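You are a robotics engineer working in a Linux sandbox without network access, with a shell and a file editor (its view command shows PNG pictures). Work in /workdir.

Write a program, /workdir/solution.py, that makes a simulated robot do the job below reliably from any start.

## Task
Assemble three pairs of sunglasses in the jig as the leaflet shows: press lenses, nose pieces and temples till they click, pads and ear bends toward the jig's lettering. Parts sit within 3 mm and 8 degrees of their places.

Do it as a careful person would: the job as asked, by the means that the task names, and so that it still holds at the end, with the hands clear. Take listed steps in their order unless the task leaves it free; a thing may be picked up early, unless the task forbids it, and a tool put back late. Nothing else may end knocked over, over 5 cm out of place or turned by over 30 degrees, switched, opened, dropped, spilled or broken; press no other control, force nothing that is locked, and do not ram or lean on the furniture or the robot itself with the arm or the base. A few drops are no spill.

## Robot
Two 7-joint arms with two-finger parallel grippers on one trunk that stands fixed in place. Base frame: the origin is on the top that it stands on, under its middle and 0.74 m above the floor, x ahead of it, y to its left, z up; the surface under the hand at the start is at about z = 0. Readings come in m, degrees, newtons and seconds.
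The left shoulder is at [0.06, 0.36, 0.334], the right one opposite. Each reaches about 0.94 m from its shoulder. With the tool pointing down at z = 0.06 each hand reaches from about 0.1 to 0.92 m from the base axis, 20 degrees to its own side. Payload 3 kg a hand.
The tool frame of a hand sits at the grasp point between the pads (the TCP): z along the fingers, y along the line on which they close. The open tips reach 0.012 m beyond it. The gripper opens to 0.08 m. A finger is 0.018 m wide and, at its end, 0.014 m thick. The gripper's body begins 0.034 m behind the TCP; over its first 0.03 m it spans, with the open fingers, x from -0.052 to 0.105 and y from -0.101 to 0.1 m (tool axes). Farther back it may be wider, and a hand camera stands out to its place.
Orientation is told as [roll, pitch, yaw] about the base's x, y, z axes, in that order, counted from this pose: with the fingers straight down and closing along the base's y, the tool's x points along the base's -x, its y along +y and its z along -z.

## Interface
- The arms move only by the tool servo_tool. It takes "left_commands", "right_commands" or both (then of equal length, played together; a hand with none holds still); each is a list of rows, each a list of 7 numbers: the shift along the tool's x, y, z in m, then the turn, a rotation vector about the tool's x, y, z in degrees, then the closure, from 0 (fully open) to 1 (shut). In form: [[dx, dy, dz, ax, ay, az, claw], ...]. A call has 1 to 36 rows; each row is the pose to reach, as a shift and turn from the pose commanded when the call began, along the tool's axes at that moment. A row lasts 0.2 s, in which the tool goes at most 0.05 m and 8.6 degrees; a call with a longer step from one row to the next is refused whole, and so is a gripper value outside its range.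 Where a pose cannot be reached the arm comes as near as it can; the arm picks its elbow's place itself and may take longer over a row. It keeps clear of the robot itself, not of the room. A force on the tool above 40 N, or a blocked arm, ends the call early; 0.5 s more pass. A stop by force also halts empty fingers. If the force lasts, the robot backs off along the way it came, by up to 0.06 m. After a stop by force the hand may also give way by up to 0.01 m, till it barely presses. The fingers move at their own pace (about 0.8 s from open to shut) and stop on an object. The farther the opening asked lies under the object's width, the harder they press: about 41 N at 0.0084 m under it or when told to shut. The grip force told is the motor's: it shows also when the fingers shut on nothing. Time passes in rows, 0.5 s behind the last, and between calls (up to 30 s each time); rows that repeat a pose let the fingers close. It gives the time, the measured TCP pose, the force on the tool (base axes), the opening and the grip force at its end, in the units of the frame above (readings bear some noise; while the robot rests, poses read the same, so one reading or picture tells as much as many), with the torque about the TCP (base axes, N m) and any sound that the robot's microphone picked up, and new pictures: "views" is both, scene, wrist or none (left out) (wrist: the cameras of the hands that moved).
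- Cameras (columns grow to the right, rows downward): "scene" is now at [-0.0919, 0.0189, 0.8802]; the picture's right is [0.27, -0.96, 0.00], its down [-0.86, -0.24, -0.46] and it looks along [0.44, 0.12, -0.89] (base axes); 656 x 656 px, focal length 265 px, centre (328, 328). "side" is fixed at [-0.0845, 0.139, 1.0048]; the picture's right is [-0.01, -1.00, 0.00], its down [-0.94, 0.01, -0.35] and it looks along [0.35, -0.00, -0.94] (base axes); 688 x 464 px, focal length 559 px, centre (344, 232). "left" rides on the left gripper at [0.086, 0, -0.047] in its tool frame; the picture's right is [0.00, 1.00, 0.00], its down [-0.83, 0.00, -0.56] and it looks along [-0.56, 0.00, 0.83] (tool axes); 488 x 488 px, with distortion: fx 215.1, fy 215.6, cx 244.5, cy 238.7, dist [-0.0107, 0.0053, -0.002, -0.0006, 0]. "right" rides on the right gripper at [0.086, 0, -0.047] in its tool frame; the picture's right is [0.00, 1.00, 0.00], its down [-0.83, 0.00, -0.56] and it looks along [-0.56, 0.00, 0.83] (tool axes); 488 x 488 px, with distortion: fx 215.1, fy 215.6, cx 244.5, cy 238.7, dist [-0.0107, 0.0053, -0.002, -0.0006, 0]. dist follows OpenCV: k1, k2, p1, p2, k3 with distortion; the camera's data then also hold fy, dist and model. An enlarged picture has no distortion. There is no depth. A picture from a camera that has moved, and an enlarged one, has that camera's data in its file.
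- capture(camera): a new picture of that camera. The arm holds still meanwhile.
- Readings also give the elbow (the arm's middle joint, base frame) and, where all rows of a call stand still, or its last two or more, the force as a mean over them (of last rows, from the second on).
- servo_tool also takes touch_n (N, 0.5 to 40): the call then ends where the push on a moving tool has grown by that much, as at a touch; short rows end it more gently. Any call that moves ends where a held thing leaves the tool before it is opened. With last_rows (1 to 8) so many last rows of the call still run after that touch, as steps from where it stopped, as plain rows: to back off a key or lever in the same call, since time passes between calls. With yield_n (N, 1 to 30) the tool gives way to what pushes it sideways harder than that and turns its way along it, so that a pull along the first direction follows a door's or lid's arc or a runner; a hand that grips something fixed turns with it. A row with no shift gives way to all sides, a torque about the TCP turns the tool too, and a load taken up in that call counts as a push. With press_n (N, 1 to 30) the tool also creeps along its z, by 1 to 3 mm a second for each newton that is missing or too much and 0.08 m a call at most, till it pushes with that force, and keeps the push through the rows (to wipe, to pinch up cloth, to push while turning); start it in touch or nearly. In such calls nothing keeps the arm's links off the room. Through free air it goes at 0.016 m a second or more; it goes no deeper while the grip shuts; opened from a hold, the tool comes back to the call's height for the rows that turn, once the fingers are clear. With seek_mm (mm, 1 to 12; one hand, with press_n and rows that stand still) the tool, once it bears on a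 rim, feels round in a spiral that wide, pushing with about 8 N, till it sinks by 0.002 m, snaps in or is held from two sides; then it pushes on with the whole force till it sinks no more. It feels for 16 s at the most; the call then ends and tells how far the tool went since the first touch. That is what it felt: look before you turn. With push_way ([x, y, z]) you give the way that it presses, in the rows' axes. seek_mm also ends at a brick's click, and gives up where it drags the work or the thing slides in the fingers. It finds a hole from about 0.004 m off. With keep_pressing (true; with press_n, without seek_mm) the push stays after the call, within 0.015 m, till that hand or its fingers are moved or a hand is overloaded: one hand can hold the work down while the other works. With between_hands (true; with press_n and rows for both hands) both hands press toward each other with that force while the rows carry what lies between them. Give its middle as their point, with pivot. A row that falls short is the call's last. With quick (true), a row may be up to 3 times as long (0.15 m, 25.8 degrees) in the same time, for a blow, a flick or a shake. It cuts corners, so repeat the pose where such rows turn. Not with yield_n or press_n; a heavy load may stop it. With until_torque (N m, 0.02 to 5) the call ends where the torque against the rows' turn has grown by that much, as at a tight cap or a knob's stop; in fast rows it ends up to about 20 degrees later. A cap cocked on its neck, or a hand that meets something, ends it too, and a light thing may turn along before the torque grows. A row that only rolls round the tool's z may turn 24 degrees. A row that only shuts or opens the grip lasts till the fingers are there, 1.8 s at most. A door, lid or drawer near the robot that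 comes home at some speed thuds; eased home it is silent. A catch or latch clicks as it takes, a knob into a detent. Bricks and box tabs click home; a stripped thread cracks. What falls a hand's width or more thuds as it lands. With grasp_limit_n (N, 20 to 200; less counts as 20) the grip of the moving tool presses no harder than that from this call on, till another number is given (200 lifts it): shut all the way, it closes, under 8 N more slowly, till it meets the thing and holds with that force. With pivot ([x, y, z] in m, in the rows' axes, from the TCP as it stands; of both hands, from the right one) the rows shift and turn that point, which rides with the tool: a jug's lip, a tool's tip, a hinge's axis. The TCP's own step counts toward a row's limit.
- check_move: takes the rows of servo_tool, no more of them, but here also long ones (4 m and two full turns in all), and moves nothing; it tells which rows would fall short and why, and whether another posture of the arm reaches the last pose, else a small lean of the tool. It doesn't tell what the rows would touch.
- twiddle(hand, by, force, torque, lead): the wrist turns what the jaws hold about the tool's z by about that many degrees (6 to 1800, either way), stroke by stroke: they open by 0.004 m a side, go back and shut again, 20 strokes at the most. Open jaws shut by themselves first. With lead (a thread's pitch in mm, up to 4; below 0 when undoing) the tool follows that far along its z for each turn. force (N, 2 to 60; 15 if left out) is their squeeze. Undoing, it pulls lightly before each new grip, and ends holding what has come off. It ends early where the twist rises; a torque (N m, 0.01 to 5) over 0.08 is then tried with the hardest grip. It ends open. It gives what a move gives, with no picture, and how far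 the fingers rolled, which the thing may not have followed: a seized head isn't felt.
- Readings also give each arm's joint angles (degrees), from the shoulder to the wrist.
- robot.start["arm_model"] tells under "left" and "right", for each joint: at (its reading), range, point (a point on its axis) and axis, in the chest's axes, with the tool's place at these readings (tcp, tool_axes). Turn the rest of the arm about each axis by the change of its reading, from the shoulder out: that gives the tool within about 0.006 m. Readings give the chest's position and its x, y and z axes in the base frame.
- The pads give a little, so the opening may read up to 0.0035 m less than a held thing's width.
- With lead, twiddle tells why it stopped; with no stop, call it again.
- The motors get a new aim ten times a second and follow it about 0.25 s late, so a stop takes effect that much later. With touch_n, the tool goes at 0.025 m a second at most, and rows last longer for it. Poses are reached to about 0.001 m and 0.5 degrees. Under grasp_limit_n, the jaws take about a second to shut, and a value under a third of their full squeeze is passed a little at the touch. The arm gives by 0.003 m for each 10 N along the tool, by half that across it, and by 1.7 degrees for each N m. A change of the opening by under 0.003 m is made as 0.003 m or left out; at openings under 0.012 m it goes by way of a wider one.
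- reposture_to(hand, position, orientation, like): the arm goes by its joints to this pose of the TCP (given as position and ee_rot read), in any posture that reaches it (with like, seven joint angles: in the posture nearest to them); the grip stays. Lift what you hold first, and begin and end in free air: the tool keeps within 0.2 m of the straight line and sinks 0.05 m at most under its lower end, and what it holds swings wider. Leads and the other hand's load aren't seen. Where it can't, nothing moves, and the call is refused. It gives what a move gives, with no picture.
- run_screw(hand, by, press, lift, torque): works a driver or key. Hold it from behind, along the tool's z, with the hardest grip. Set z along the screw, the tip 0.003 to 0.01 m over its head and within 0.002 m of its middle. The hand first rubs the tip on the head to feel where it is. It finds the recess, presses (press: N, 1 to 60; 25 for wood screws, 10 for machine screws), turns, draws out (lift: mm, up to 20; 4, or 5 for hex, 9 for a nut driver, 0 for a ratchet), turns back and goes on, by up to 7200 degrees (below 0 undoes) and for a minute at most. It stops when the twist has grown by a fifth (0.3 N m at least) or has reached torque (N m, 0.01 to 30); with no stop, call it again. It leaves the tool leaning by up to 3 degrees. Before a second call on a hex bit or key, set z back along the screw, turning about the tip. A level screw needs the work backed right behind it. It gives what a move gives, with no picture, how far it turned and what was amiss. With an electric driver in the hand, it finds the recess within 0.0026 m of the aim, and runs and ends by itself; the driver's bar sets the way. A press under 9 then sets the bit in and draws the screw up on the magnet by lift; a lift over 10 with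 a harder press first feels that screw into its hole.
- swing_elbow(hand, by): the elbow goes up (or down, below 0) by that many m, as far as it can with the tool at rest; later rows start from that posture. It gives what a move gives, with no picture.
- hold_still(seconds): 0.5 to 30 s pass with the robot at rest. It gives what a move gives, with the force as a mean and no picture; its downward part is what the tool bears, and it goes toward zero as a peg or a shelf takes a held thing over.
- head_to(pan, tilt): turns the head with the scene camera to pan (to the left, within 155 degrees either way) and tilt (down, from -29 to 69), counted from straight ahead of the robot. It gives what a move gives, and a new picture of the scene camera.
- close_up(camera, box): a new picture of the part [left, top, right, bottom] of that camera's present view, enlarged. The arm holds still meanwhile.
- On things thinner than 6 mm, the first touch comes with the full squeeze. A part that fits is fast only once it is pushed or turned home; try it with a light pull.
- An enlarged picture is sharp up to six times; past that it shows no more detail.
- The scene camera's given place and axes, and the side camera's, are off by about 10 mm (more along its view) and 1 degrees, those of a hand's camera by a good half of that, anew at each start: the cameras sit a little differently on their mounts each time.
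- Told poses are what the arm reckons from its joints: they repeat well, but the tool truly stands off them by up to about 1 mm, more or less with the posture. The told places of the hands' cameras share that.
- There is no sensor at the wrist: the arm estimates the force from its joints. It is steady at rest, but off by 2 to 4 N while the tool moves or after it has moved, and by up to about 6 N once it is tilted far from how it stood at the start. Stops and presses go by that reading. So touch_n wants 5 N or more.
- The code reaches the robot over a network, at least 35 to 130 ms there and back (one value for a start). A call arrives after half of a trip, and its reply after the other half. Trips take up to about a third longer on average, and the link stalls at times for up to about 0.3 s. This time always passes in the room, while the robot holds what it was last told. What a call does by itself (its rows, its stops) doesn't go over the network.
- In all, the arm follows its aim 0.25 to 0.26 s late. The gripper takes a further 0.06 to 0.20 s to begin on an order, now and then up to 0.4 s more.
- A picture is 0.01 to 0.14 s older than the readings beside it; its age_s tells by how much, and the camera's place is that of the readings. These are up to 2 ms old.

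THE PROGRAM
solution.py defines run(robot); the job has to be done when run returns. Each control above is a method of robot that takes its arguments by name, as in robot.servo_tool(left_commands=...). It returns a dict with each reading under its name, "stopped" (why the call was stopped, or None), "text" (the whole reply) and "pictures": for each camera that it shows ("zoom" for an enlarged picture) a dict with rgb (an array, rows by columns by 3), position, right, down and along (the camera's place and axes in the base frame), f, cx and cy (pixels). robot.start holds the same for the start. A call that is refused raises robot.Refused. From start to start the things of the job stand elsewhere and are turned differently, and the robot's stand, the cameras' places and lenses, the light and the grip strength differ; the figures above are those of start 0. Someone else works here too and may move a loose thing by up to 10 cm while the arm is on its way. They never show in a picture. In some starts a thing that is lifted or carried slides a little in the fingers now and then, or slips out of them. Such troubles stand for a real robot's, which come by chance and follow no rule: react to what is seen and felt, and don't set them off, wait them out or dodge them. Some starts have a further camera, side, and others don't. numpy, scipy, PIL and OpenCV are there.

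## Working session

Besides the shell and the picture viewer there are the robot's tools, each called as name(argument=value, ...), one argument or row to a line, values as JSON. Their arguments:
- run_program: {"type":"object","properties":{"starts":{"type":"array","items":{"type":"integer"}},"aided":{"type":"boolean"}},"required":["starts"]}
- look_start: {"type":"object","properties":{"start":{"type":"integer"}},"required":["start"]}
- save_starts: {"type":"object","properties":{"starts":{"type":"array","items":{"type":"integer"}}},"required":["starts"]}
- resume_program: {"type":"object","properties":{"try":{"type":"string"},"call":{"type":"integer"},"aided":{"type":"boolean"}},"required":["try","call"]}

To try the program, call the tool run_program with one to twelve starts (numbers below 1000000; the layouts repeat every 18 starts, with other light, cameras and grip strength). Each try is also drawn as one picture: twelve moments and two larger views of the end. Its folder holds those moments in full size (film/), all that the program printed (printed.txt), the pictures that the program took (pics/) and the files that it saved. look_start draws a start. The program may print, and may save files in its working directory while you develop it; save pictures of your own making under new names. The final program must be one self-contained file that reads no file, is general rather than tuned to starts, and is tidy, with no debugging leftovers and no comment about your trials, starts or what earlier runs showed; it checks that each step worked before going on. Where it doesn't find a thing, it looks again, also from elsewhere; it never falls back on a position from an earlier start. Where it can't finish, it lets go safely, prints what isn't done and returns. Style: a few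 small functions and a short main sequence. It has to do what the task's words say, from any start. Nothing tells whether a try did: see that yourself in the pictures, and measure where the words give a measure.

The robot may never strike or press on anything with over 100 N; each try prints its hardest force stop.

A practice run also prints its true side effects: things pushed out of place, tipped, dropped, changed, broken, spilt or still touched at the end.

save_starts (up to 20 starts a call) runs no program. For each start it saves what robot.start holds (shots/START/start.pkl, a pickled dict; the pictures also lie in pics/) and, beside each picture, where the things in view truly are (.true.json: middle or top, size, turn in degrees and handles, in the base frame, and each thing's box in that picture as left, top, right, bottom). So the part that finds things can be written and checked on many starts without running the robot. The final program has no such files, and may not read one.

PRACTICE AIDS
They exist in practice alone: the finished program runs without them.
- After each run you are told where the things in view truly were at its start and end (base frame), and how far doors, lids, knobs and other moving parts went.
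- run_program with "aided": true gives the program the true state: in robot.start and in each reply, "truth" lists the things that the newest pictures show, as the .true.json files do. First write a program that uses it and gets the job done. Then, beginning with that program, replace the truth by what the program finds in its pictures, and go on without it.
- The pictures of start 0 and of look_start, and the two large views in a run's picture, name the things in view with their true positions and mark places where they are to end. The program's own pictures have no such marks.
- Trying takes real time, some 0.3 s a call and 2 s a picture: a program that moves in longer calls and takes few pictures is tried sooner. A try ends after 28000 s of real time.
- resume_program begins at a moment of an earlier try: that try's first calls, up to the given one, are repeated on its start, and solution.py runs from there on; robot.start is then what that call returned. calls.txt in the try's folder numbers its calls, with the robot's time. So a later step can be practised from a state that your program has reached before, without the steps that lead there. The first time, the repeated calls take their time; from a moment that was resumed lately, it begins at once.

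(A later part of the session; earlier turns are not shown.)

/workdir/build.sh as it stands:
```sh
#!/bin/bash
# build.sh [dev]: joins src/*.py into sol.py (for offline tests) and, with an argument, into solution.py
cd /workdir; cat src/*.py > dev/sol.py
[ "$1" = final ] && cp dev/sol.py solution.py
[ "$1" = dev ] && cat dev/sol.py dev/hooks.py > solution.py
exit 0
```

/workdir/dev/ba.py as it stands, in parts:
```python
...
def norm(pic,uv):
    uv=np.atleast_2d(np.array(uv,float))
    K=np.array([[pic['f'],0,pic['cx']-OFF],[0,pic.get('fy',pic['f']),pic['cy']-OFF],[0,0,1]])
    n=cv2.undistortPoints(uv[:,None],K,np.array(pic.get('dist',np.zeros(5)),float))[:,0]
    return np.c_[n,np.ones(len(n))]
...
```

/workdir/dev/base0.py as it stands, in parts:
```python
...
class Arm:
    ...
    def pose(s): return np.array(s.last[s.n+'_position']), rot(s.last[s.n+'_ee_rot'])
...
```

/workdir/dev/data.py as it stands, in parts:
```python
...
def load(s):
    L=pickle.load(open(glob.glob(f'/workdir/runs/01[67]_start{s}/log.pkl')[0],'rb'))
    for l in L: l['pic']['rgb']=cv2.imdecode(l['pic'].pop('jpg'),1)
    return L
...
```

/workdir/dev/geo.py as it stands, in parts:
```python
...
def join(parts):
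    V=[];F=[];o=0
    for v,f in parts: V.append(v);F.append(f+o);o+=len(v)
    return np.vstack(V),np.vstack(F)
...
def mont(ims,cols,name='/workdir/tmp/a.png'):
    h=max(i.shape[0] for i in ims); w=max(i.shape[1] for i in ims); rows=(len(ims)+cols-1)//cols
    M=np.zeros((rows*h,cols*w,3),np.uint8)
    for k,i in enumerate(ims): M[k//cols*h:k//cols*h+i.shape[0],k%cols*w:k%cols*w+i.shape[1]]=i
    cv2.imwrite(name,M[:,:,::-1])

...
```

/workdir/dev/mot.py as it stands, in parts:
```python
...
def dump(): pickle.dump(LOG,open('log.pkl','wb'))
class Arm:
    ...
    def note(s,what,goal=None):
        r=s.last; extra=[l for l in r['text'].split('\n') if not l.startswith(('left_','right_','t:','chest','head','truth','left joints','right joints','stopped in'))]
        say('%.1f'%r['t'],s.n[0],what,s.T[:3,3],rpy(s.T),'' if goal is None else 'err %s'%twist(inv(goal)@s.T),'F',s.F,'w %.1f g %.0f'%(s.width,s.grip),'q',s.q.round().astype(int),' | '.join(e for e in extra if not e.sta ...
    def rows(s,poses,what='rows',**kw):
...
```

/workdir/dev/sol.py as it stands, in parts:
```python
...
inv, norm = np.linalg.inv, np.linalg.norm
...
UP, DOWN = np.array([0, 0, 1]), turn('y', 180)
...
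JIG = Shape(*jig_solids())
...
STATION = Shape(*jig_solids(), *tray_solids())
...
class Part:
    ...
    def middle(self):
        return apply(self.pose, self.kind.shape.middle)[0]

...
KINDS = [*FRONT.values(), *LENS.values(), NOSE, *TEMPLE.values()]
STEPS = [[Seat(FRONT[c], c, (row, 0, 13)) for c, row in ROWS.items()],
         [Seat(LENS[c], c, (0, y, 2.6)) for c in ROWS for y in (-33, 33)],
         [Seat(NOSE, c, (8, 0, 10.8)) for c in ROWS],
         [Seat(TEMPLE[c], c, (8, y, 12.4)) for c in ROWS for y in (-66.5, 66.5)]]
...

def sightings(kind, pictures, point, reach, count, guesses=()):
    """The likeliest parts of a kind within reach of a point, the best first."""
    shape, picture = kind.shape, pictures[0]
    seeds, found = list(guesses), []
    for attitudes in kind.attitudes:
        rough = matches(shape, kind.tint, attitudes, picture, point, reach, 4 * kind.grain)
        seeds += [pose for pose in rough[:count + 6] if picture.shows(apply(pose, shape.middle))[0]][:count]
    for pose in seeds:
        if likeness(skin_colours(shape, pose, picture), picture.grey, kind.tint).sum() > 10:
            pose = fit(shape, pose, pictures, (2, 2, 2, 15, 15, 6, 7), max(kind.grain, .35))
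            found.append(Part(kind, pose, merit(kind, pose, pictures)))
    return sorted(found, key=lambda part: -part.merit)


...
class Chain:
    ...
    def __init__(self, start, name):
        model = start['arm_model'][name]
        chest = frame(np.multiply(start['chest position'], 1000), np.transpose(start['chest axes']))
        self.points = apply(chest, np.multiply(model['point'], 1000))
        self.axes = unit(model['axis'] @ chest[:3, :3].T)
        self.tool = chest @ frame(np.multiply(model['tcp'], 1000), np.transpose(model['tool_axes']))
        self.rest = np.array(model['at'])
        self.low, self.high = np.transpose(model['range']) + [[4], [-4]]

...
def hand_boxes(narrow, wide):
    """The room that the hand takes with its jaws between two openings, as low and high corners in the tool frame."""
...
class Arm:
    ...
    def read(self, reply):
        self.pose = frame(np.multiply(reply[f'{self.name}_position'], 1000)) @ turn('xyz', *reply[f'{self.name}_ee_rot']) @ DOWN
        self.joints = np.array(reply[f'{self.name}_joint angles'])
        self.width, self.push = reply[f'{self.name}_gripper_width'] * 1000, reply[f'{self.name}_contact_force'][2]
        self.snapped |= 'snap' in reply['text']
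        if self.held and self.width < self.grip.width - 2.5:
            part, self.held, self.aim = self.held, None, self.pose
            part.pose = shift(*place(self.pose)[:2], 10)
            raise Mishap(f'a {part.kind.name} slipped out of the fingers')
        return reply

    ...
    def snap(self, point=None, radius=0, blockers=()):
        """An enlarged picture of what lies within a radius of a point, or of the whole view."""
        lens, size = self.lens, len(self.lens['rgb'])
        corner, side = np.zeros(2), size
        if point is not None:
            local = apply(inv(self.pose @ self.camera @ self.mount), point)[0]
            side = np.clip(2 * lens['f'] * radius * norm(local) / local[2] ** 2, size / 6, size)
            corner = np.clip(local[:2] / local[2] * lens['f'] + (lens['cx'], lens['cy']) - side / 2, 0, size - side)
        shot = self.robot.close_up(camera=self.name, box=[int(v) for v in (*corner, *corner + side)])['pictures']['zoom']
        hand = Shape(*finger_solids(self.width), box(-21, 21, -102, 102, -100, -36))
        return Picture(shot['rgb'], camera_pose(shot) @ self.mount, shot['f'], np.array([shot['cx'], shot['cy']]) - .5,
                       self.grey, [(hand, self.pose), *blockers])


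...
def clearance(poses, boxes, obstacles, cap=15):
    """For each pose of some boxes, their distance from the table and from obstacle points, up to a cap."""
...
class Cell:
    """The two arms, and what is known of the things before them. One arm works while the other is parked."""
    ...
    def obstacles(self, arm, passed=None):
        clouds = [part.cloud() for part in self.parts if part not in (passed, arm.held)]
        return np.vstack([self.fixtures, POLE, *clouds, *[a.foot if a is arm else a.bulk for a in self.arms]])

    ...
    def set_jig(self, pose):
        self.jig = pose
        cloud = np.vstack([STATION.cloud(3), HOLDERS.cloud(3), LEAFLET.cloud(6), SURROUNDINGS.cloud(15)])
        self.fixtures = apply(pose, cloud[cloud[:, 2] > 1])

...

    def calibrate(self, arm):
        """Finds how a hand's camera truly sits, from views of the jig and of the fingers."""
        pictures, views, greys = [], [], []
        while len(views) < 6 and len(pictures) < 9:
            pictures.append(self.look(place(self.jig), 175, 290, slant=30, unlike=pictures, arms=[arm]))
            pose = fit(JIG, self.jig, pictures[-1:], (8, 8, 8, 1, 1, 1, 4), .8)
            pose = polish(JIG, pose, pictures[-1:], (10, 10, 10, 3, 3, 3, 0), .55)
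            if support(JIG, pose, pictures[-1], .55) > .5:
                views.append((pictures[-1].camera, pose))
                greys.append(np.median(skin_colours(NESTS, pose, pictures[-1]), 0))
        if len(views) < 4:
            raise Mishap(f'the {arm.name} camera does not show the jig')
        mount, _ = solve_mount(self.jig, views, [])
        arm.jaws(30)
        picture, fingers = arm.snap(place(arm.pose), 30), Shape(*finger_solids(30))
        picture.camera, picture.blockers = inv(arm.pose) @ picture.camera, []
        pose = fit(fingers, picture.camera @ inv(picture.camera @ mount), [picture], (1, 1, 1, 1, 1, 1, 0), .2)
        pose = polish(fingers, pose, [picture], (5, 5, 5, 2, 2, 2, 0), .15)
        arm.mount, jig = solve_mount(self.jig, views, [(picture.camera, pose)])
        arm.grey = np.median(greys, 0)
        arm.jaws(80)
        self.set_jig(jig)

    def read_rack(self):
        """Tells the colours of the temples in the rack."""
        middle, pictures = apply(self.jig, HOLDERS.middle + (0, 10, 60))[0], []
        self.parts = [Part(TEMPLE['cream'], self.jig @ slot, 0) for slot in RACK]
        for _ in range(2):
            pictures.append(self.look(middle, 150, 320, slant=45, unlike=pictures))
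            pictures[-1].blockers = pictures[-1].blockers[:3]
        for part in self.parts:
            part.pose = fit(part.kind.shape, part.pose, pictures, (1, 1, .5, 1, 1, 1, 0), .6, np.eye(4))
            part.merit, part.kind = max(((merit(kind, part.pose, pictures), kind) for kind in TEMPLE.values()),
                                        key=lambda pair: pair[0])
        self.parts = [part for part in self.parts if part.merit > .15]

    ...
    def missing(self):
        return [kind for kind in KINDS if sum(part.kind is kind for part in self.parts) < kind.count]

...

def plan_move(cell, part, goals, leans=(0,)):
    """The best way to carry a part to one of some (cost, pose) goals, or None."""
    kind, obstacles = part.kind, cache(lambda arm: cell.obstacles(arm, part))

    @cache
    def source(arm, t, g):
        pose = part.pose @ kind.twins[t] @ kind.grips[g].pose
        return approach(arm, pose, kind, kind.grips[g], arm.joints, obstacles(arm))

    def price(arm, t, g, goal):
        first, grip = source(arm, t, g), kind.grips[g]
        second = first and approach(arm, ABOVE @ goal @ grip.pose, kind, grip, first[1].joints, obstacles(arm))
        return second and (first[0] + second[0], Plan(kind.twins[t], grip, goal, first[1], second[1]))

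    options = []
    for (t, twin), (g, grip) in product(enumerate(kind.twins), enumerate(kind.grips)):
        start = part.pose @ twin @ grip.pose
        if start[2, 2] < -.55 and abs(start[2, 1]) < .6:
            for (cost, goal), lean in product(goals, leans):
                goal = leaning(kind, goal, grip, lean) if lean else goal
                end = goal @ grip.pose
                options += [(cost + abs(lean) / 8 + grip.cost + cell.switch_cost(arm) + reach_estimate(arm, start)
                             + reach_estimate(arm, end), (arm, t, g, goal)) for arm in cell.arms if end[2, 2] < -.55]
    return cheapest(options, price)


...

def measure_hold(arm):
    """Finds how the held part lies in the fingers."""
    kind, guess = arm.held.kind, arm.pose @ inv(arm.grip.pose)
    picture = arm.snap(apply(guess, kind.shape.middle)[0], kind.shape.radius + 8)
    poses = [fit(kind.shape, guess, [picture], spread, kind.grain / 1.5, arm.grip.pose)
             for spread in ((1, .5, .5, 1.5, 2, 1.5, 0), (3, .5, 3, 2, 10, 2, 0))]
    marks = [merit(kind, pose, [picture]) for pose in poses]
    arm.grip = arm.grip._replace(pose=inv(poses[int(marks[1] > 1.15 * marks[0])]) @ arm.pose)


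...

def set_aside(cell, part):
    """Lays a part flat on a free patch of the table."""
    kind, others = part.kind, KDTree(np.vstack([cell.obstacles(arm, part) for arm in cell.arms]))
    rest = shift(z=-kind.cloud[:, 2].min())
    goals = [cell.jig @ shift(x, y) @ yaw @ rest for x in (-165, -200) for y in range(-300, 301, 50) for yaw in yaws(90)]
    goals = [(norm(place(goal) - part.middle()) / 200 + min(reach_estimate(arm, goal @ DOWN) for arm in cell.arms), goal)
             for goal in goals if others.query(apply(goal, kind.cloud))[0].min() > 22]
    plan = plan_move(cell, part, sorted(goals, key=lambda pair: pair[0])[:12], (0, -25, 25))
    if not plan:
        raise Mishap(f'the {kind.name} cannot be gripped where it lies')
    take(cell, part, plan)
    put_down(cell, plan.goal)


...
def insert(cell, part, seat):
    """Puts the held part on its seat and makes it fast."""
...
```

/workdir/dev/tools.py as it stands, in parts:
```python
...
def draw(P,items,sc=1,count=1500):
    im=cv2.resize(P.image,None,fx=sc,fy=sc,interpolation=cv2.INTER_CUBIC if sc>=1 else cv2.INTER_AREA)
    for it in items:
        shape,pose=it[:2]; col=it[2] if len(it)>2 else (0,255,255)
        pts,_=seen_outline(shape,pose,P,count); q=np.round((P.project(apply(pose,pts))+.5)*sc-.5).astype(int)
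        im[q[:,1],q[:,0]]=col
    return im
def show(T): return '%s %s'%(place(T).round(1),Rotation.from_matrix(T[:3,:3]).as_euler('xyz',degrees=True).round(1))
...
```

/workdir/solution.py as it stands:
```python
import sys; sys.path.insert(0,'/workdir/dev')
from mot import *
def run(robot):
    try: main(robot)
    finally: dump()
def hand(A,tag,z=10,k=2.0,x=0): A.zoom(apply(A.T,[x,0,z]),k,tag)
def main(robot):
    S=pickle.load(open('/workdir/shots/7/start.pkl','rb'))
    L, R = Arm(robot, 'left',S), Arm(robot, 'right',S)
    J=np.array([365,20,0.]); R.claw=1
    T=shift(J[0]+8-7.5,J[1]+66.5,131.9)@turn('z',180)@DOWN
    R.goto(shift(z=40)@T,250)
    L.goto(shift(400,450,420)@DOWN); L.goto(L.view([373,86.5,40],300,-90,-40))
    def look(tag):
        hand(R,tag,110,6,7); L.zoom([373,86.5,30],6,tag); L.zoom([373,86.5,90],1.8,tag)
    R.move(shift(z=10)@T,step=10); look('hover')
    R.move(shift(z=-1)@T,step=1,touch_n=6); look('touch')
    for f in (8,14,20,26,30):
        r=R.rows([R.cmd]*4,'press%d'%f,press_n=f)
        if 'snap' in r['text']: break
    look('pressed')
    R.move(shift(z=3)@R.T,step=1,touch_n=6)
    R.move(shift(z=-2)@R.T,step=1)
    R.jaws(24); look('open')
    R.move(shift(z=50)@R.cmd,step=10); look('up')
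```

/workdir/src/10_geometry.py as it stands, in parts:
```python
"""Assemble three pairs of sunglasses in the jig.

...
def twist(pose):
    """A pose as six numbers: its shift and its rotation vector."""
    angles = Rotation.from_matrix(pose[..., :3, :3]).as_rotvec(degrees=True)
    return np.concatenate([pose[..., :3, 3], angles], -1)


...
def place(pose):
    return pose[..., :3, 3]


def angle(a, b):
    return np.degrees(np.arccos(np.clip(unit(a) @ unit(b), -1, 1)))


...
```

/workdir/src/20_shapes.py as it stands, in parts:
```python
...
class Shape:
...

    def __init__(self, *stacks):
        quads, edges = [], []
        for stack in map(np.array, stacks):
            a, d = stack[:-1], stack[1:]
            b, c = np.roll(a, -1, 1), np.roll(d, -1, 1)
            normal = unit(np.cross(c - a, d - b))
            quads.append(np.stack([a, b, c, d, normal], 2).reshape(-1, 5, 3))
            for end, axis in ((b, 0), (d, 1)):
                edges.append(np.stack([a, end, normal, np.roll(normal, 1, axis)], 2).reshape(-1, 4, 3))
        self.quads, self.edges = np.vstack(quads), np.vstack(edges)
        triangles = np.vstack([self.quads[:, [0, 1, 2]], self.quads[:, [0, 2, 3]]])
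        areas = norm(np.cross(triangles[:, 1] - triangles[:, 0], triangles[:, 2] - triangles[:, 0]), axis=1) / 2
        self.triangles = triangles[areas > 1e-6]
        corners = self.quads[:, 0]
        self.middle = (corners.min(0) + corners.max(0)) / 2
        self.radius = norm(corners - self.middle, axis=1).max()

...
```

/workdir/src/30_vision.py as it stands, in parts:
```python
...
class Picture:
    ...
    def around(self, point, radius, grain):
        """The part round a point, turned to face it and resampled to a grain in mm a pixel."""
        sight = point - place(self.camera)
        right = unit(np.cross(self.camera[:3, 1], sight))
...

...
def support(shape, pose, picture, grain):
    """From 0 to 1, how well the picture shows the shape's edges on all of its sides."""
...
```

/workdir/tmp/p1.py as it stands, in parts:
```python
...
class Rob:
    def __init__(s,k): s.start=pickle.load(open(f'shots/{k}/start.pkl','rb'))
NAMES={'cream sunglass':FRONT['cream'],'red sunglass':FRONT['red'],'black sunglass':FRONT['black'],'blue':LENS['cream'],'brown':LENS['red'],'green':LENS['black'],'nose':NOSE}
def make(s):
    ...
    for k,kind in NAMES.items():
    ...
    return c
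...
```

```bash
cd /workdir; cat > tmp/p2.py <<'E'
import sys; sys.path.insert(0,'tmp'); sys.path.insert(0,'dev')
from p1 import *
ims=[]
for s in range(18):
    c=make(s)
    for p in c.parts:
        if p.kind in TEMPLE.values(): continue
        ob=c.obstacles(c.arms[0],p); k=p.kind; res=[]
        ob=ob[norm(ob-p.middle(),axis=1)<260]
        for t in k.twins[:10]:
            for g in k.grips:
                T=p.pose@t@g.pose
                if T[2,2]<-.55: res.append((clearance(T[None],hand_boxes(g.width,g.opening),ob,4)[0],g.cost))
        res=np.array(res); ok=res[res[:,0]>.2]
        if not len(ok) or ok[:,1].min()>1.4:
            print(s,k.name,show(inv(c.jig)@p.pose),'tilt %.0f'%angle(p.pose[:3,2],UP),'m %.2f'%p.merit,'best clear %.1f'%res[:,0].max(),'cost',ok[:,1].min() if len(ok) else None,flush=True)
            St=pickle.load(open(f'tmp/St{s}.pkl','rb')); P=min(St,key=lambda P:abs(P.camera[1,3]-p.middle()[1])); r=max(45,k.shape.radius*1.2)
            Q=P.around(p.middle(),r,r/110); ims.append((draw(Q,[(k.shape,p.pose)],1,200),'%d %s'%(s,k.name)))
mont([i for i,_ in ims],6,labels=[l for _,l in ims])
E
export OMP_NUM_THREADS=1; time python tmp/p2.py
```

```text
0 blue lens [  -4.3 -241.1    6.9] [  10.    -7.5 -166.8] tilt 13 m 0.74 best clear -2.4 cost None
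0 nose piece [146.1 -37.4  -0.9] [   3.4   15.2 -125.9] tilt 16 m 0.52 best clear -3.8 cost None
0 nose piece [-211.    10.3    2.2] [ 0.6  0.7 13.3] tilt 1 m 0.46 best clear 2.4 cost 1.5
1 cream front [-139.7  355.7    3.7] [-0.  -5.6 -3.5] tilt 6 m 0.37 best clear 2.2 cost 4.625
1 nose piece [ 134.  -352.2    0.5] [ -6.1   8.2 118.7] tilt 10 m 0.55 best clear 0.7 cost 1.75
2 black front [187.3 390.2  -1.7] [   0.5    1.5 -127.3] tilt 2 m 0.44 best clear 1.0 cost 1.5
2 nose piece [102.  -64.5  13.6] [   1.5    6.5 -117.1] tilt 7 m 0.55 best clear 2.4 cost 1.5
2 nose piece [-65.1 -82.1   3.3] [14.4  8.9 44.7] tilt 17 m 0.52 best clear -5.5 cost None
2 nose piece [ -93.  -315.2    3. ] [  -9.7  -18.7 -156.2] tilt 21 m 0.38 best clear -6.3 cost None
3 nose piece [ -62.  -364.4   -1. ] [ 17.2  -5.9 127.7] tilt 18 m 0.58 best clear -7.8 cost None
4 nose piece [ -44.3 -294.8   -0.5] [ -3.7  15.4 -30.8] tilt 16 m 0.54 best clear -3.3 cost None
4 nose piece [34.3 24.3 10.8] [ -1.4  -8.  -91.2] tilt 8 m 0.52 best clear -1.6 cost None
5 red front [-79.4  51.9   7.7] [ -2.6   3.4 -63.4] tilt 4 m 0.30 best clear 2.8 cost 4.0
5 green lens [ -78.5 -257.6    8.7] [22.3  0.7  3.5] tilt 22 m 0.70 best clear -8.6 cost None
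5 nose piece [ 128.6 -126.7    1.6] [-9.8  1.6 97.2] tilt 10 m 0.63 best clear -4.7 cost None
5 nose piece [  44.8 -402.4    1.7] [ 1.6  9.  84.1] tilt 9 m 0.60 best clear 1.8 cost 1.5
5 nose piece [ -44.3 -360.4   -0.9] [ 15.5  -3.9 112.5] tilt 16 m 0.51 best clear -7.0 cost None
6 nose piece [ 178.8 -327.3   -3.7] [  14.2    7.1 -119.4] tilt 16 m 0.55 best clear -7.7 cost None
6 nose piece [-126.2  -25.8   13.6] [90.6 19.3 67.9] tilt 91 m 0.40 best clear 0.9 cost 2.75
7 nose piece [ 153.5 -314.8    2.1] [ -1.6 -12.6  20.8] tilt 13 m 0.58 best clear -0.4 cost None
7 nose piece [-117.9 -366.1    5.8] [  -6.8  -26.  -157.4] tilt 27 m 0.41 best clear -0.2 cost None
8 red front [-184.5 -119.4   -0.9] [-0.4 -0.1  8.7] tilt 0 m 0.42 best clear 1.6 cost 1.5
8 black front [ 93.9 200.2  12. ] [ -8.1  14.3 -33.1] tilt 16 m 0.40 best clear 2.0 cost 2.5
8 blue lens [  -4.1 -275.3    3.5] [-11.5   6.6 -11.2] tilt 13 m 0.78 best clear -4.2 cost None
8 nose piece [ 136.6 -135.     8.7] [ 10.1  -6.3 -69.6] tilt 12 m 0.56 best clear -0.3 cost None
8 nose piece [ -32.4 -362.1   -1.6] [13.3  2.3 93.3] tilt 13 m 0.55 best clear -6.8 cost None
8 nose piece [ 69.  -23.4   9.1] [  2.2  10.9 -79.3] tilt 11 m 0.52 best clear -1.6 cost None
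9 black front [-170.6  -25.8   -1.4] [  0.3  -2.4 148.5] tilt 2 m 0.41 best clear 1.3 cost 1.5
9 green lens [ -76.4 -247.5   14.2] [35.   0.5  2.4] tilt 35 m 0.61 best clear -11.7 cost None
9 nose piece [-56.8 -86.5   9.8] [  9.5 -13.6 133.2] tilt 17 m 0.57 best clear -1.0 cost None
9 nose piece [137.3 -40.1   1.3] [ -3.2 -12.9  51.1] tilt 13 m 0.55 best clear -5.3 cost None
10 nose piece [ 82.  -26.3   6.6] [  9.4   7.6 -58.9] tilt 12 m 0.56 best clear -4.8 cost None
10 nose piece [   5.2 -379.4    4.9] [   4.2   -9.  -166.6] tilt 10 m 0.53 best clear 2.4 cost 2.25
11 nose piece [ 43.4 -77.7   9.9] [ 5.7  2.2 17.6] tilt 6 m 0.63 best clear 1.2 cost 1.5
11 nose piece [ -90.  -394.1   -1.7] [ 16.3 -16.8 156.1] tilt 23 m 0.48 best clear -13.7 cost None
11 nose piece [-204.  -255.2    6.1] [ -1.2  -1.1 177.2] tilt 2 m 0.40 best clear -10.8 cost None
12 green lens [ -71.4 -256.8    8.3] [22.3  4.8 -1. ] tilt 23 m 0.70 best clear -0.8 cost None
12 nose piece [ 79.3 -30.8   9.9] [  -3.1   10.5 -122.7] tilt 11 m 0.53 best clear -0.4 cost None
12 nose piece [-86.  -69.2   5.7] [  -9.6   -9.5 -163.1] tilt 14 m 0.20 best clear -4.5 cost None
13 black front [-196.9  364.6   -2.6] [  0.1   1.1 -40.6] tilt 1 m 0.41 best clear 0.5 cost 1.75
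13 nose piece [ 131.  -136.1    4.6] [  9.8  -6.5 -76.1] tilt 12 m 0.59 best clear -3.4 cost None
13 nose piece [-87.3 -51.9  15. ] [ -8.1 -15.5  30.9] tilt 17 m 0.50 best clear -4.3 cost None
13 nose piece [-171.1 -205.3   -9.7] [27.7 15.9 83.8] tilt 32 m 0.37 best clear -17.3 cost None
14 cream front [-64.7  57.4  17. ] [ -0.2 -11.1 127.4] tilt 11 m 0.51 best clear 4.0 cost 4.0
14 black front [ 69.1 -37.3  12.1] [  -0.2    1.2 -165. ] tilt 1 m 0.37 best clear 1.0 cost 4.0
14 nose piece [-59.5  -1.5   3. ] [-21.  -10.4 -69.4] tilt 23 m 0.48 best clear -7.4 cost None
14 nose piece [-123.8 -358.6    4.1] [ -14.2  -21.9 -137.6] tilt 26 m 0.47 best clear -1.8 cost None
15 black front [-87.5  30.4  11.1] [  10.2    0.2 -125.8] tilt 10 m 0.32 best clear 4.0 cost 4.0
15 blue lens [   3.8 -157.3   21. ] [-4.6  5.4 -1.6] tilt 7 m 0.85 best clear 4.0 cost 2.0
15 nose piece [-161.3  -63.1   -1.6] [ -21.3  -20.5 -142.6] tilt 29 m 0.47 best clear -10.1 cost None
15 nose piece [-152.1 -386.2  -22.9] [-26.8  -7.3 -82.1] tilt 28 m 0.38 best clear -33.5 cost None
16 blue lens [   9.9 -224.5   15.8] [  0.8 -19.7   9.5] tilt 20 m 0.52 best clear -3.2 cost None
16 nose piece [ 211.5 -253.3   -3.1] [ 21.7  -5.4 -45.8] tilt 22 m 0.57 best clear -11.8 cost None
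16 nose piece [ -87.  -111.7    7.1] [ 90.3  18.8 136.4] tilt 90 m 0.44 best clear -4.3 cost None
16 nose piece [ -98.5 -313.6    4.7] [ 3.4 23.  -0.1] tilt 23 m 0.41 best clear 0.6 cost 2.0
17 cream front [-159.1  436.7   -2.6] [ -4.6   8.  -78.2] tilt 9 m 0.14 best clear -4.3 cost None
17 nose piece [ -9.9 -19.2   7.8] [-10.9 -13.1 174.4] tilt 17 m 0.54 best clear -5.7 cost None
17 nose piece [ 141.6 -144.8    5. ] [  12.8   -0.6 -108.8] tilt 13 m 0.51 best clear -1.2 cost None
real	1m8.797s
user	1m7.931s
sys	0m0.752s
```

```bash
cd /workdir; df -h . | tail -1; cat > dev/hooks.py <<'E'


# ================================================================ DEV HOOKS
import os, pickle, time, traceback, sys
np.set_printoptions(suppress=True, linewidth=200, precision=1)
_G = dict(n=0, t=0, pic=0, truth=None, quiet=0, cell=None)
def say(*a):
    with open('log.txt', 'a') as f: f.write('%4d %5.0f %4.0f ' % (_G['n'], _G['t'], time.process_time()) + ' '.join(str(x) for x in a) + '\n')
def _show(T): return '%s%s' % (place(T).round(1), Rotation.from_matrix(T[:3, :3]).as_euler('xyz', degrees=True).round(1))
def _rel(T):
    c = _G['cell']; return _show(T if c is None or c.jig is None else inv(c.jig) @ T)
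class _Proxy:
    def __init__(s, r): s.r, s.start, s.Refused = r, r.start, r.Refused
    def __getattr__(s, name):
        def call(**kw):
            try: r = getattr(s.r, name)(**kw)
            except s.r.Refused as e:
                _G['n'] += 1; say('   REFUSED', name, str(e)[:200], {k: np.round(v, 3) for k, v in kw.items() if k in ('position', 'like')}); raise
            _G['n'] += 1; _G['t'] = r.get('t', _G['t'])
            if r.get('truth') is not None: _G['truth'] = r['truth']
            if name != 'close_up':
                h = kw.get('hand') or ('left' if 'left_commands' in kw else 'right')
                extra = [l for l in r['text'].split('\n') if l and not l.startswith(('left_', 'right_', 't:', 'chest', 'head', 'truth', 'left joints', 'right joints', 'stopped in', 'stops so'))]
                say('   .', name[:5], h[0], {k: v for k, v in kw.items() if k.endswith('_n') or k.endswith('_mm')} or '', np.array(r[h + '_position']) * 1e3, np.array(r[h + '_ee_rot']).round().astype(int),
                    'F', np.array(r[h + '_contact_force']).round().astype(int), 'w%.1f' % (r[h + '_gripper_width'] * 1e3), 'q%s' % np.array(r[h + '_joint angles']).round().astype(int) if name[0] == 'r' else '',
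                    ' | '.join(extra)[:200], ('STOP ' + r['stopped'][-110:]) if r['stopped'] else '')
            return r
        return call
def _wrap(owner, name, after=None, before=None):
    f = getattr(owner, name) if owner else globals()[name]
    def g(*a, **k):
        if before: before(*a, **k)
        r = f(*a, **k)
        if after: after(r, *a, **k)
        return r
    setattr(owner, name, g) if owner else globals().__setitem__(name, g)
def _snapped(P, arm, *a, **k):
    _G['pic'] += 1; P.id = _G['pic']; os.makedirs('p', exist_ok=True)
    pickle.dump(dict(png=cv2.imencode('.jpg', P.image[:, :, ::-1], [1, 96])[1], camera=P.camera, focal=P.focal, centre=P.centre, grey=P.grey, tool=arm.pose, hand=arm.name,
                     blockers=[(s.triangles, T) for s, T in P.blockers], truth=_G['truth']), open('p/%d.pkl' % P.id, 'wb'))
    say('   pic', P.id, arm.name[0])
def _name(shape):
    return next((k.name for k in KINDS if k.shape is shape), 'JIG' if shape is JIG else 'STATION' if shape is STATION else 'fingers')
def _fitted(T, shape, guess, pictures, *a, **k):
    with open('fits.pkl', 'ab') as f: pickle.dump((_name(shape), [p.id for p in pictures], guess, T, a), f)
    if not _G['quiet']: say('  fit', _name(shape), [p.id for p in pictures], _rel(T), 'd', twist(inv(guess) @ T), 'sup %.2f' % support(shape, T, pictures[0], .45))
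def _true(part):
    key = part.kind.name.replace(' front', ' sunglass').replace(' temple', ' click')
    T = [t for t in _G['truth'] or [] if key in t['name']]
    if not T: return ''
    t = min(T, key=lambda t: norm(np.array(t['centre']) * 1e3 - part.middle()))
    return 'TRUE d%s tilt %s' % (part.middle() - np.array(t['centre']) * 1e3, t['tilt'])
def _hush(*a, **k): _G['quiet'] += 1
def _sighted(found, kind, pictures, *a, **k):
    _G['quiet'] -= 1
    with open('sight.pkl', 'ab') as f: pickle.dump((kind.name, [p.id for p in pictures], [(p.merit, p.pose) for p in found]), f)
    if found and (found[0].merit > .1 or len(pictures) > 1):
        say('  sight', kind.name, [p.id for p in pictures], ' '.join('%.2f' % p.merit for p in found), _rel(found[0].pose), _true(found[0]))
def _planned(plan, cell, part, *a, **k):
    say(' plan', part.kind.name, plan and '%s cost %.1f open %d pick %s put %s' % (plan.source.arm.name, plan.grip.cost, plan.grip.opening, _rel(plan.source.pose @ DOWN), _rel(plan.target.pose @ DOWN)))
def _state(cell, seat):
    say('WORK', seat.kind.name, seat.colour, seat.place)
    os.makedirs('s', exist_ok=True)
    pickle.dump(dict(jig=cell.jig, arm=cell.arm and cell.arm.name, arms=[(a.mount, a.grey, a.claw, a.aim, a.joints) for a in cell.arms], pic=_G['pic'], n=_G['n'],
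                     parts=[(p.kind.name, p.pose, p.merit, p.seat and (p.seat.colour, p.seat.place), p.tries) for p in cell.parts]), open('s/%d.pkl' % _G['n'], 'wb'))
_wrap(Arm, 'snap', _snapped); _wrap(None, 'fit', _fitted); _wrap(None, 'sightings', _sighted, _hush); _wrap(None, 'plan_move', _planned); _wrap(None, 'work_on', None, _state)
_wrap(Cell, '__init__', lambda r, c, *a: _G.update(cell=c))
_wrap(Cell, 'calibrate', lambda r, c, arm: say('CALIB', arm.name, twist(arm.mount).round(2).tolist(), _show(c.jig), arm.grey))
_wrap(Cell, 'read_rack', lambda r, c: say('RACK', [(p.kind.name[:3], round(float(p.merit), 2)) for p in c.parts]))
_wrap(Cell, 'search', lambda r, c, *a: say('SEARCHED missing', [k.name for k in c.missing()]))
_wrap(None, 'measure_hold', lambda r, arm: say(' HOLD', arm.held.kind.name, twist(inv(_G['g0']) @ arm.grip.pose)), lambda arm: _G.update(g0=arm.grip.pose))
_wrap(None, 'descend', lambda r, arm, goal: say(' GAP', arm.held.kind.name, '%.1f' % r))
_wrap(None, 'insert', lambda r, c, part, seat: say('DONE', part.kind.name, _rel(part.pose)))
_wrap(None, 'set_aside', None, lambda c, part: say(' ASIDE', part.kind.name))
def print(*a): say('PRINT', *a); sys.stdout.write(' '.join(map(str, a))[:150] + '\n')
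_run = run
def run(robot):
    proxy = _Proxy(robot)
    if os.path.exists('/workdir/tmp/resume.txt'):
        folder, n = open('/workdir/tmp/resume.txt').read().split()
        S = pickle.load(open(f'/workdir/runs/{folder}/s/{n}.pkl', 'rb')); first = pickle.load(open(f'/workdir/runs/{folder}/start.pkl', 'rb'))
        _G.update(n=S['n'], pic=S['pic']); proxy.start = first
        def prepare(c):
            c.set_jig(S['jig']); c.arm = next((a for a in c.arms if a.name == S['arm']), None)
            for a, (a.mount, a.grey, a.claw, a.aim, _) in zip(c.arms, S['arms']): a.read(robot.start)
            for name, pose, m, seat, tries in S['parts']:
                p = Part(next(k for k in KINDS if k.name == name), pose, m); p.tries = tries; c.parts.append(p)
                p.seat = seat and next(s for step in STEPS for s in step if s.kind is p.kind and (s.colour, s.place) == seat)
        Cell.prepare = prepare
    else:
        pickle.dump(dict(robot.start), open('start.pkl', 'wb'))
    try: _run(proxy)
    except Exception:
        say(traceback.format_exc()); sys.stdout.write(traceback.format_exc()[-600:])
    say('END')
E
./build.sh dev; python -c "import solution"
```

```text
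/dev/vda        252G  3.5G   78G   5% /
```

run_program(
  starts=[7,3],
  aided=true,
)

```text
start 7: the program ran to its end; ended at 380 s after 203 calls; force stops 0; side effects: none; picture: runs/020_start7/film.png
truly, at the start (base frame, m): black sunglass front middle [0.193, 0.278, 0.006], turned 71.0 degrees; red sunglass front middle [0.348, 0.229, 0.024], turned 162.0 degrees; cream sunglass front middle [0.326, 0.001, 0.019], turned -19.0 degrees; square green lens middle [0.293, -0.14, 0.024], turned -90.0 degrees; black click-in temple middle [0.385, 0.373, 0.078], turned 180.0 degrees; square green lens middle [0.296, -0.205, 0.024], turned -90.0 degrees; black click-in temple middle [0.345, 0.373, 0.078], turned 180.0 degrees; nose piece middle [0.254, -0.345, 0.005], turned 109.0 degrees; round brown lens middle [0.437, -0.14, 0.024], turned -90.0 degrees; red click-in temple middle [0.305, 0.373, 0.078], turned 180.0 degrees; round brown lens middle [0.437, -0.212, 0.024], turned -90.0 degrees; red click-in temple middle [0.265, 0.373, 0.078], turned 180.0 degrees; nose piece middle [0.143, -0.162, 0.005], turned 134.0 degrees; oval blue lens middle [0.365, -0.14, 0.024], turned -90.0 degrees; cream click-in temple middle [0.465, 0.373, 0.078], turned 180.0 degrees; oval blue lens middle [0.369, -0.221, 0.024], turned -83.0 degrees
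truly, at the end (base frame, m): black sunglass front middle [0.193, 0.278, 0.006], turned 71.0 degrees; red sunglass front middle [0.365, 0.02, 0.019], turned -90.0 degrees; cream sunglass front middle [0.293, 0.02, 0.019], turned -90.0 degrees; square green lens middle [0.293, -0.14, 0.024], turned -90.0 degrees; black click-in temple middle [0.385, 0.373, 0.078], turned 180.0 degrees; square green lens middle [0.296, -0.205, 0.024], turned -90.0 degrees; black click-in temple middle [0.345, 0.373, 0.078], turned 180.0 degrees; nose piece middle [0.254, -0.345, 0.005], turned 109.0 degrees; round brown lens middle [0.437, -0.14, 0.024], turned -90.0 degrees; red click-in temple middle [0.305, 0.373, 0.078], turned 180.0 degrees; round brown lens middle [0.437, -0.212, 0.024], turned -90.0 degrees; red click-in temple middle [0.265, 0.373, 0.078], turned 180.0 degrees; nose piece middle [0.143, -0.162, 0.005], turned 134.0 degrees; oval blue lens middle [0.365, -0.14, 0.024], turned -90.0 degrees; cream click-in temple middle [0.465, 0.373, 0.078], turned 180.0 degrees; oval blue lens middle [0.369, -0.221, 0.024], turned -83.0 degrees
Trying again: the black front cannot be gripped where it lies.
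Trying again: the black front cannot be gripped where it lies.
Trying again: the black front cannot be gripped where it lies.
Trying again: the black front cannot be gripped where it lies.
Trying again: the black front cannot be gripped where it lies.
Trying again: the black front cannot be gripped where it lies.
Trying again: the black front cannot be gripped where it lies.
Trying again: the black front cannot be gripped where it lies.
Stopped: gave up on a black front.
Not done: black front of the black pair, blue lens of the cream pair, blue lens of the cream pair, brown lens of the red pair, brown lens of the red p

start 3: the program ran to its end; ended at 2057 s after 1308 calls; force stops 1, the hardest at 40 N; side effects: none; picture: runs/020_start3/film.png
truly, at the start (base frame, m): black sunglass front middle [0.26, 0.025, 0.012], turned -180.0 degrees; red sunglass front middle [0.28, -0.064, 0.019], turned -165.0 degrees; cream sunglass front middle [0.177, 0.204, 0.006], turned 105.0 degrees; square green lens middle [0.293, -0.24, 0.024], turned -90.0 degrees; black click-in temple middle [0.385, 0.273, 0.078], turned -180.0 degrees; square green lens middle [0.293, -0.312, 0.024], turned -90.0 degrees; black click-in temple middle [0.345, 0.273, 0.078], turned -180.0 degrees; nose piece middle [0.163, -0.165, 0.005], turned -71.0 degrees; round brown lens middle [0.437, -0.24, 0.024], turned -90.0 degrees; red click-in temple middle [0.305, 0.273, 0.078], turned -180.0 degrees; round brown lens middle [0.434, -0.319, 0.024], turned -89.0 degrees; red click-in temple middle [0.265, 0.273, 0.078], turned -180.0 degrees; nose piece middle [0.501, -0.193, 0.005], turned 49.0 degrees; oval blue lens middle [0.365, -0.24, 0.024], turned -90.0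 degrees; cream click-in temple middle [0.465, 0.273, 0.078], turned -180.0 degrees; oval blue lens middle [0.36, -0.316, 0.024], turned -93.0 degrees
truly, at the end (base frame, m): black sunglass front middle [0.437, -0.08, 0.019], turned -90.0 degrees; red sunglass front middle [0.365, -0.08, 0.019], turned -90.0 degrees; cream sunglass front middle [0.293, -0.08, 0.019], turned -90.0 degrees; square green lens middle [0.437, -0.047, 0.016], turned -91.0 degrees; black click-in temple middle [0.385, 0.273, 0.078], turned -180.0 degrees; square green lens middle [0.437, -0.113, 0.016], turned -92.0 degrees; black click-in temple middle [0.345, 0.273, 0.078], turned -180.0 degrees; nose piece middle [0.163, -0.165, 0.005], turned -71.0 degrees; round brown lens middle [0.365, -0.047, 0.016], turned -92.0 degrees; red click-in temple middle [0.305, 0.273, 0.078], turned -180.0 degrees; round brown lens middle [0.434, -0.319, 0.024], turned -89.0 degrees; red click-in temple middle [0.265, 0.273, 0.078], turned -180.0 degrees; nose piece middle [0.501, -0.193, 0.005], turned 49.0 degrees; oval blue lens middle [0.293, -0.113, 0.016], turned -90.0 degrees; cream click-in temple middle [0.465, 0.273, 0.078], turned -180.0 degrees; oval blue lens middle [0.293, -0.047, 0.016], turned -91.0 degrees
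Trying again: the cream front does not lie in its nest.
Trying again: the cream front does not lie in its nest.
Trying again: the right arm found no way.
Trying again: the right arm found no way.
Trying again: the right arm found no way.
Trying again: the right arm found no way.
Trying again: the right arm found no way.
Trying again: the right arm found no way.
Trying again: the right arm found no way.
Trying again: the right arm found no way.
Stopped: gave up on a brown lens.
Not done: brown lens of the red pair, nose piece of the cream pair, nose piece of the red pair, nose piece of the black pair, cream temple of the crea
```

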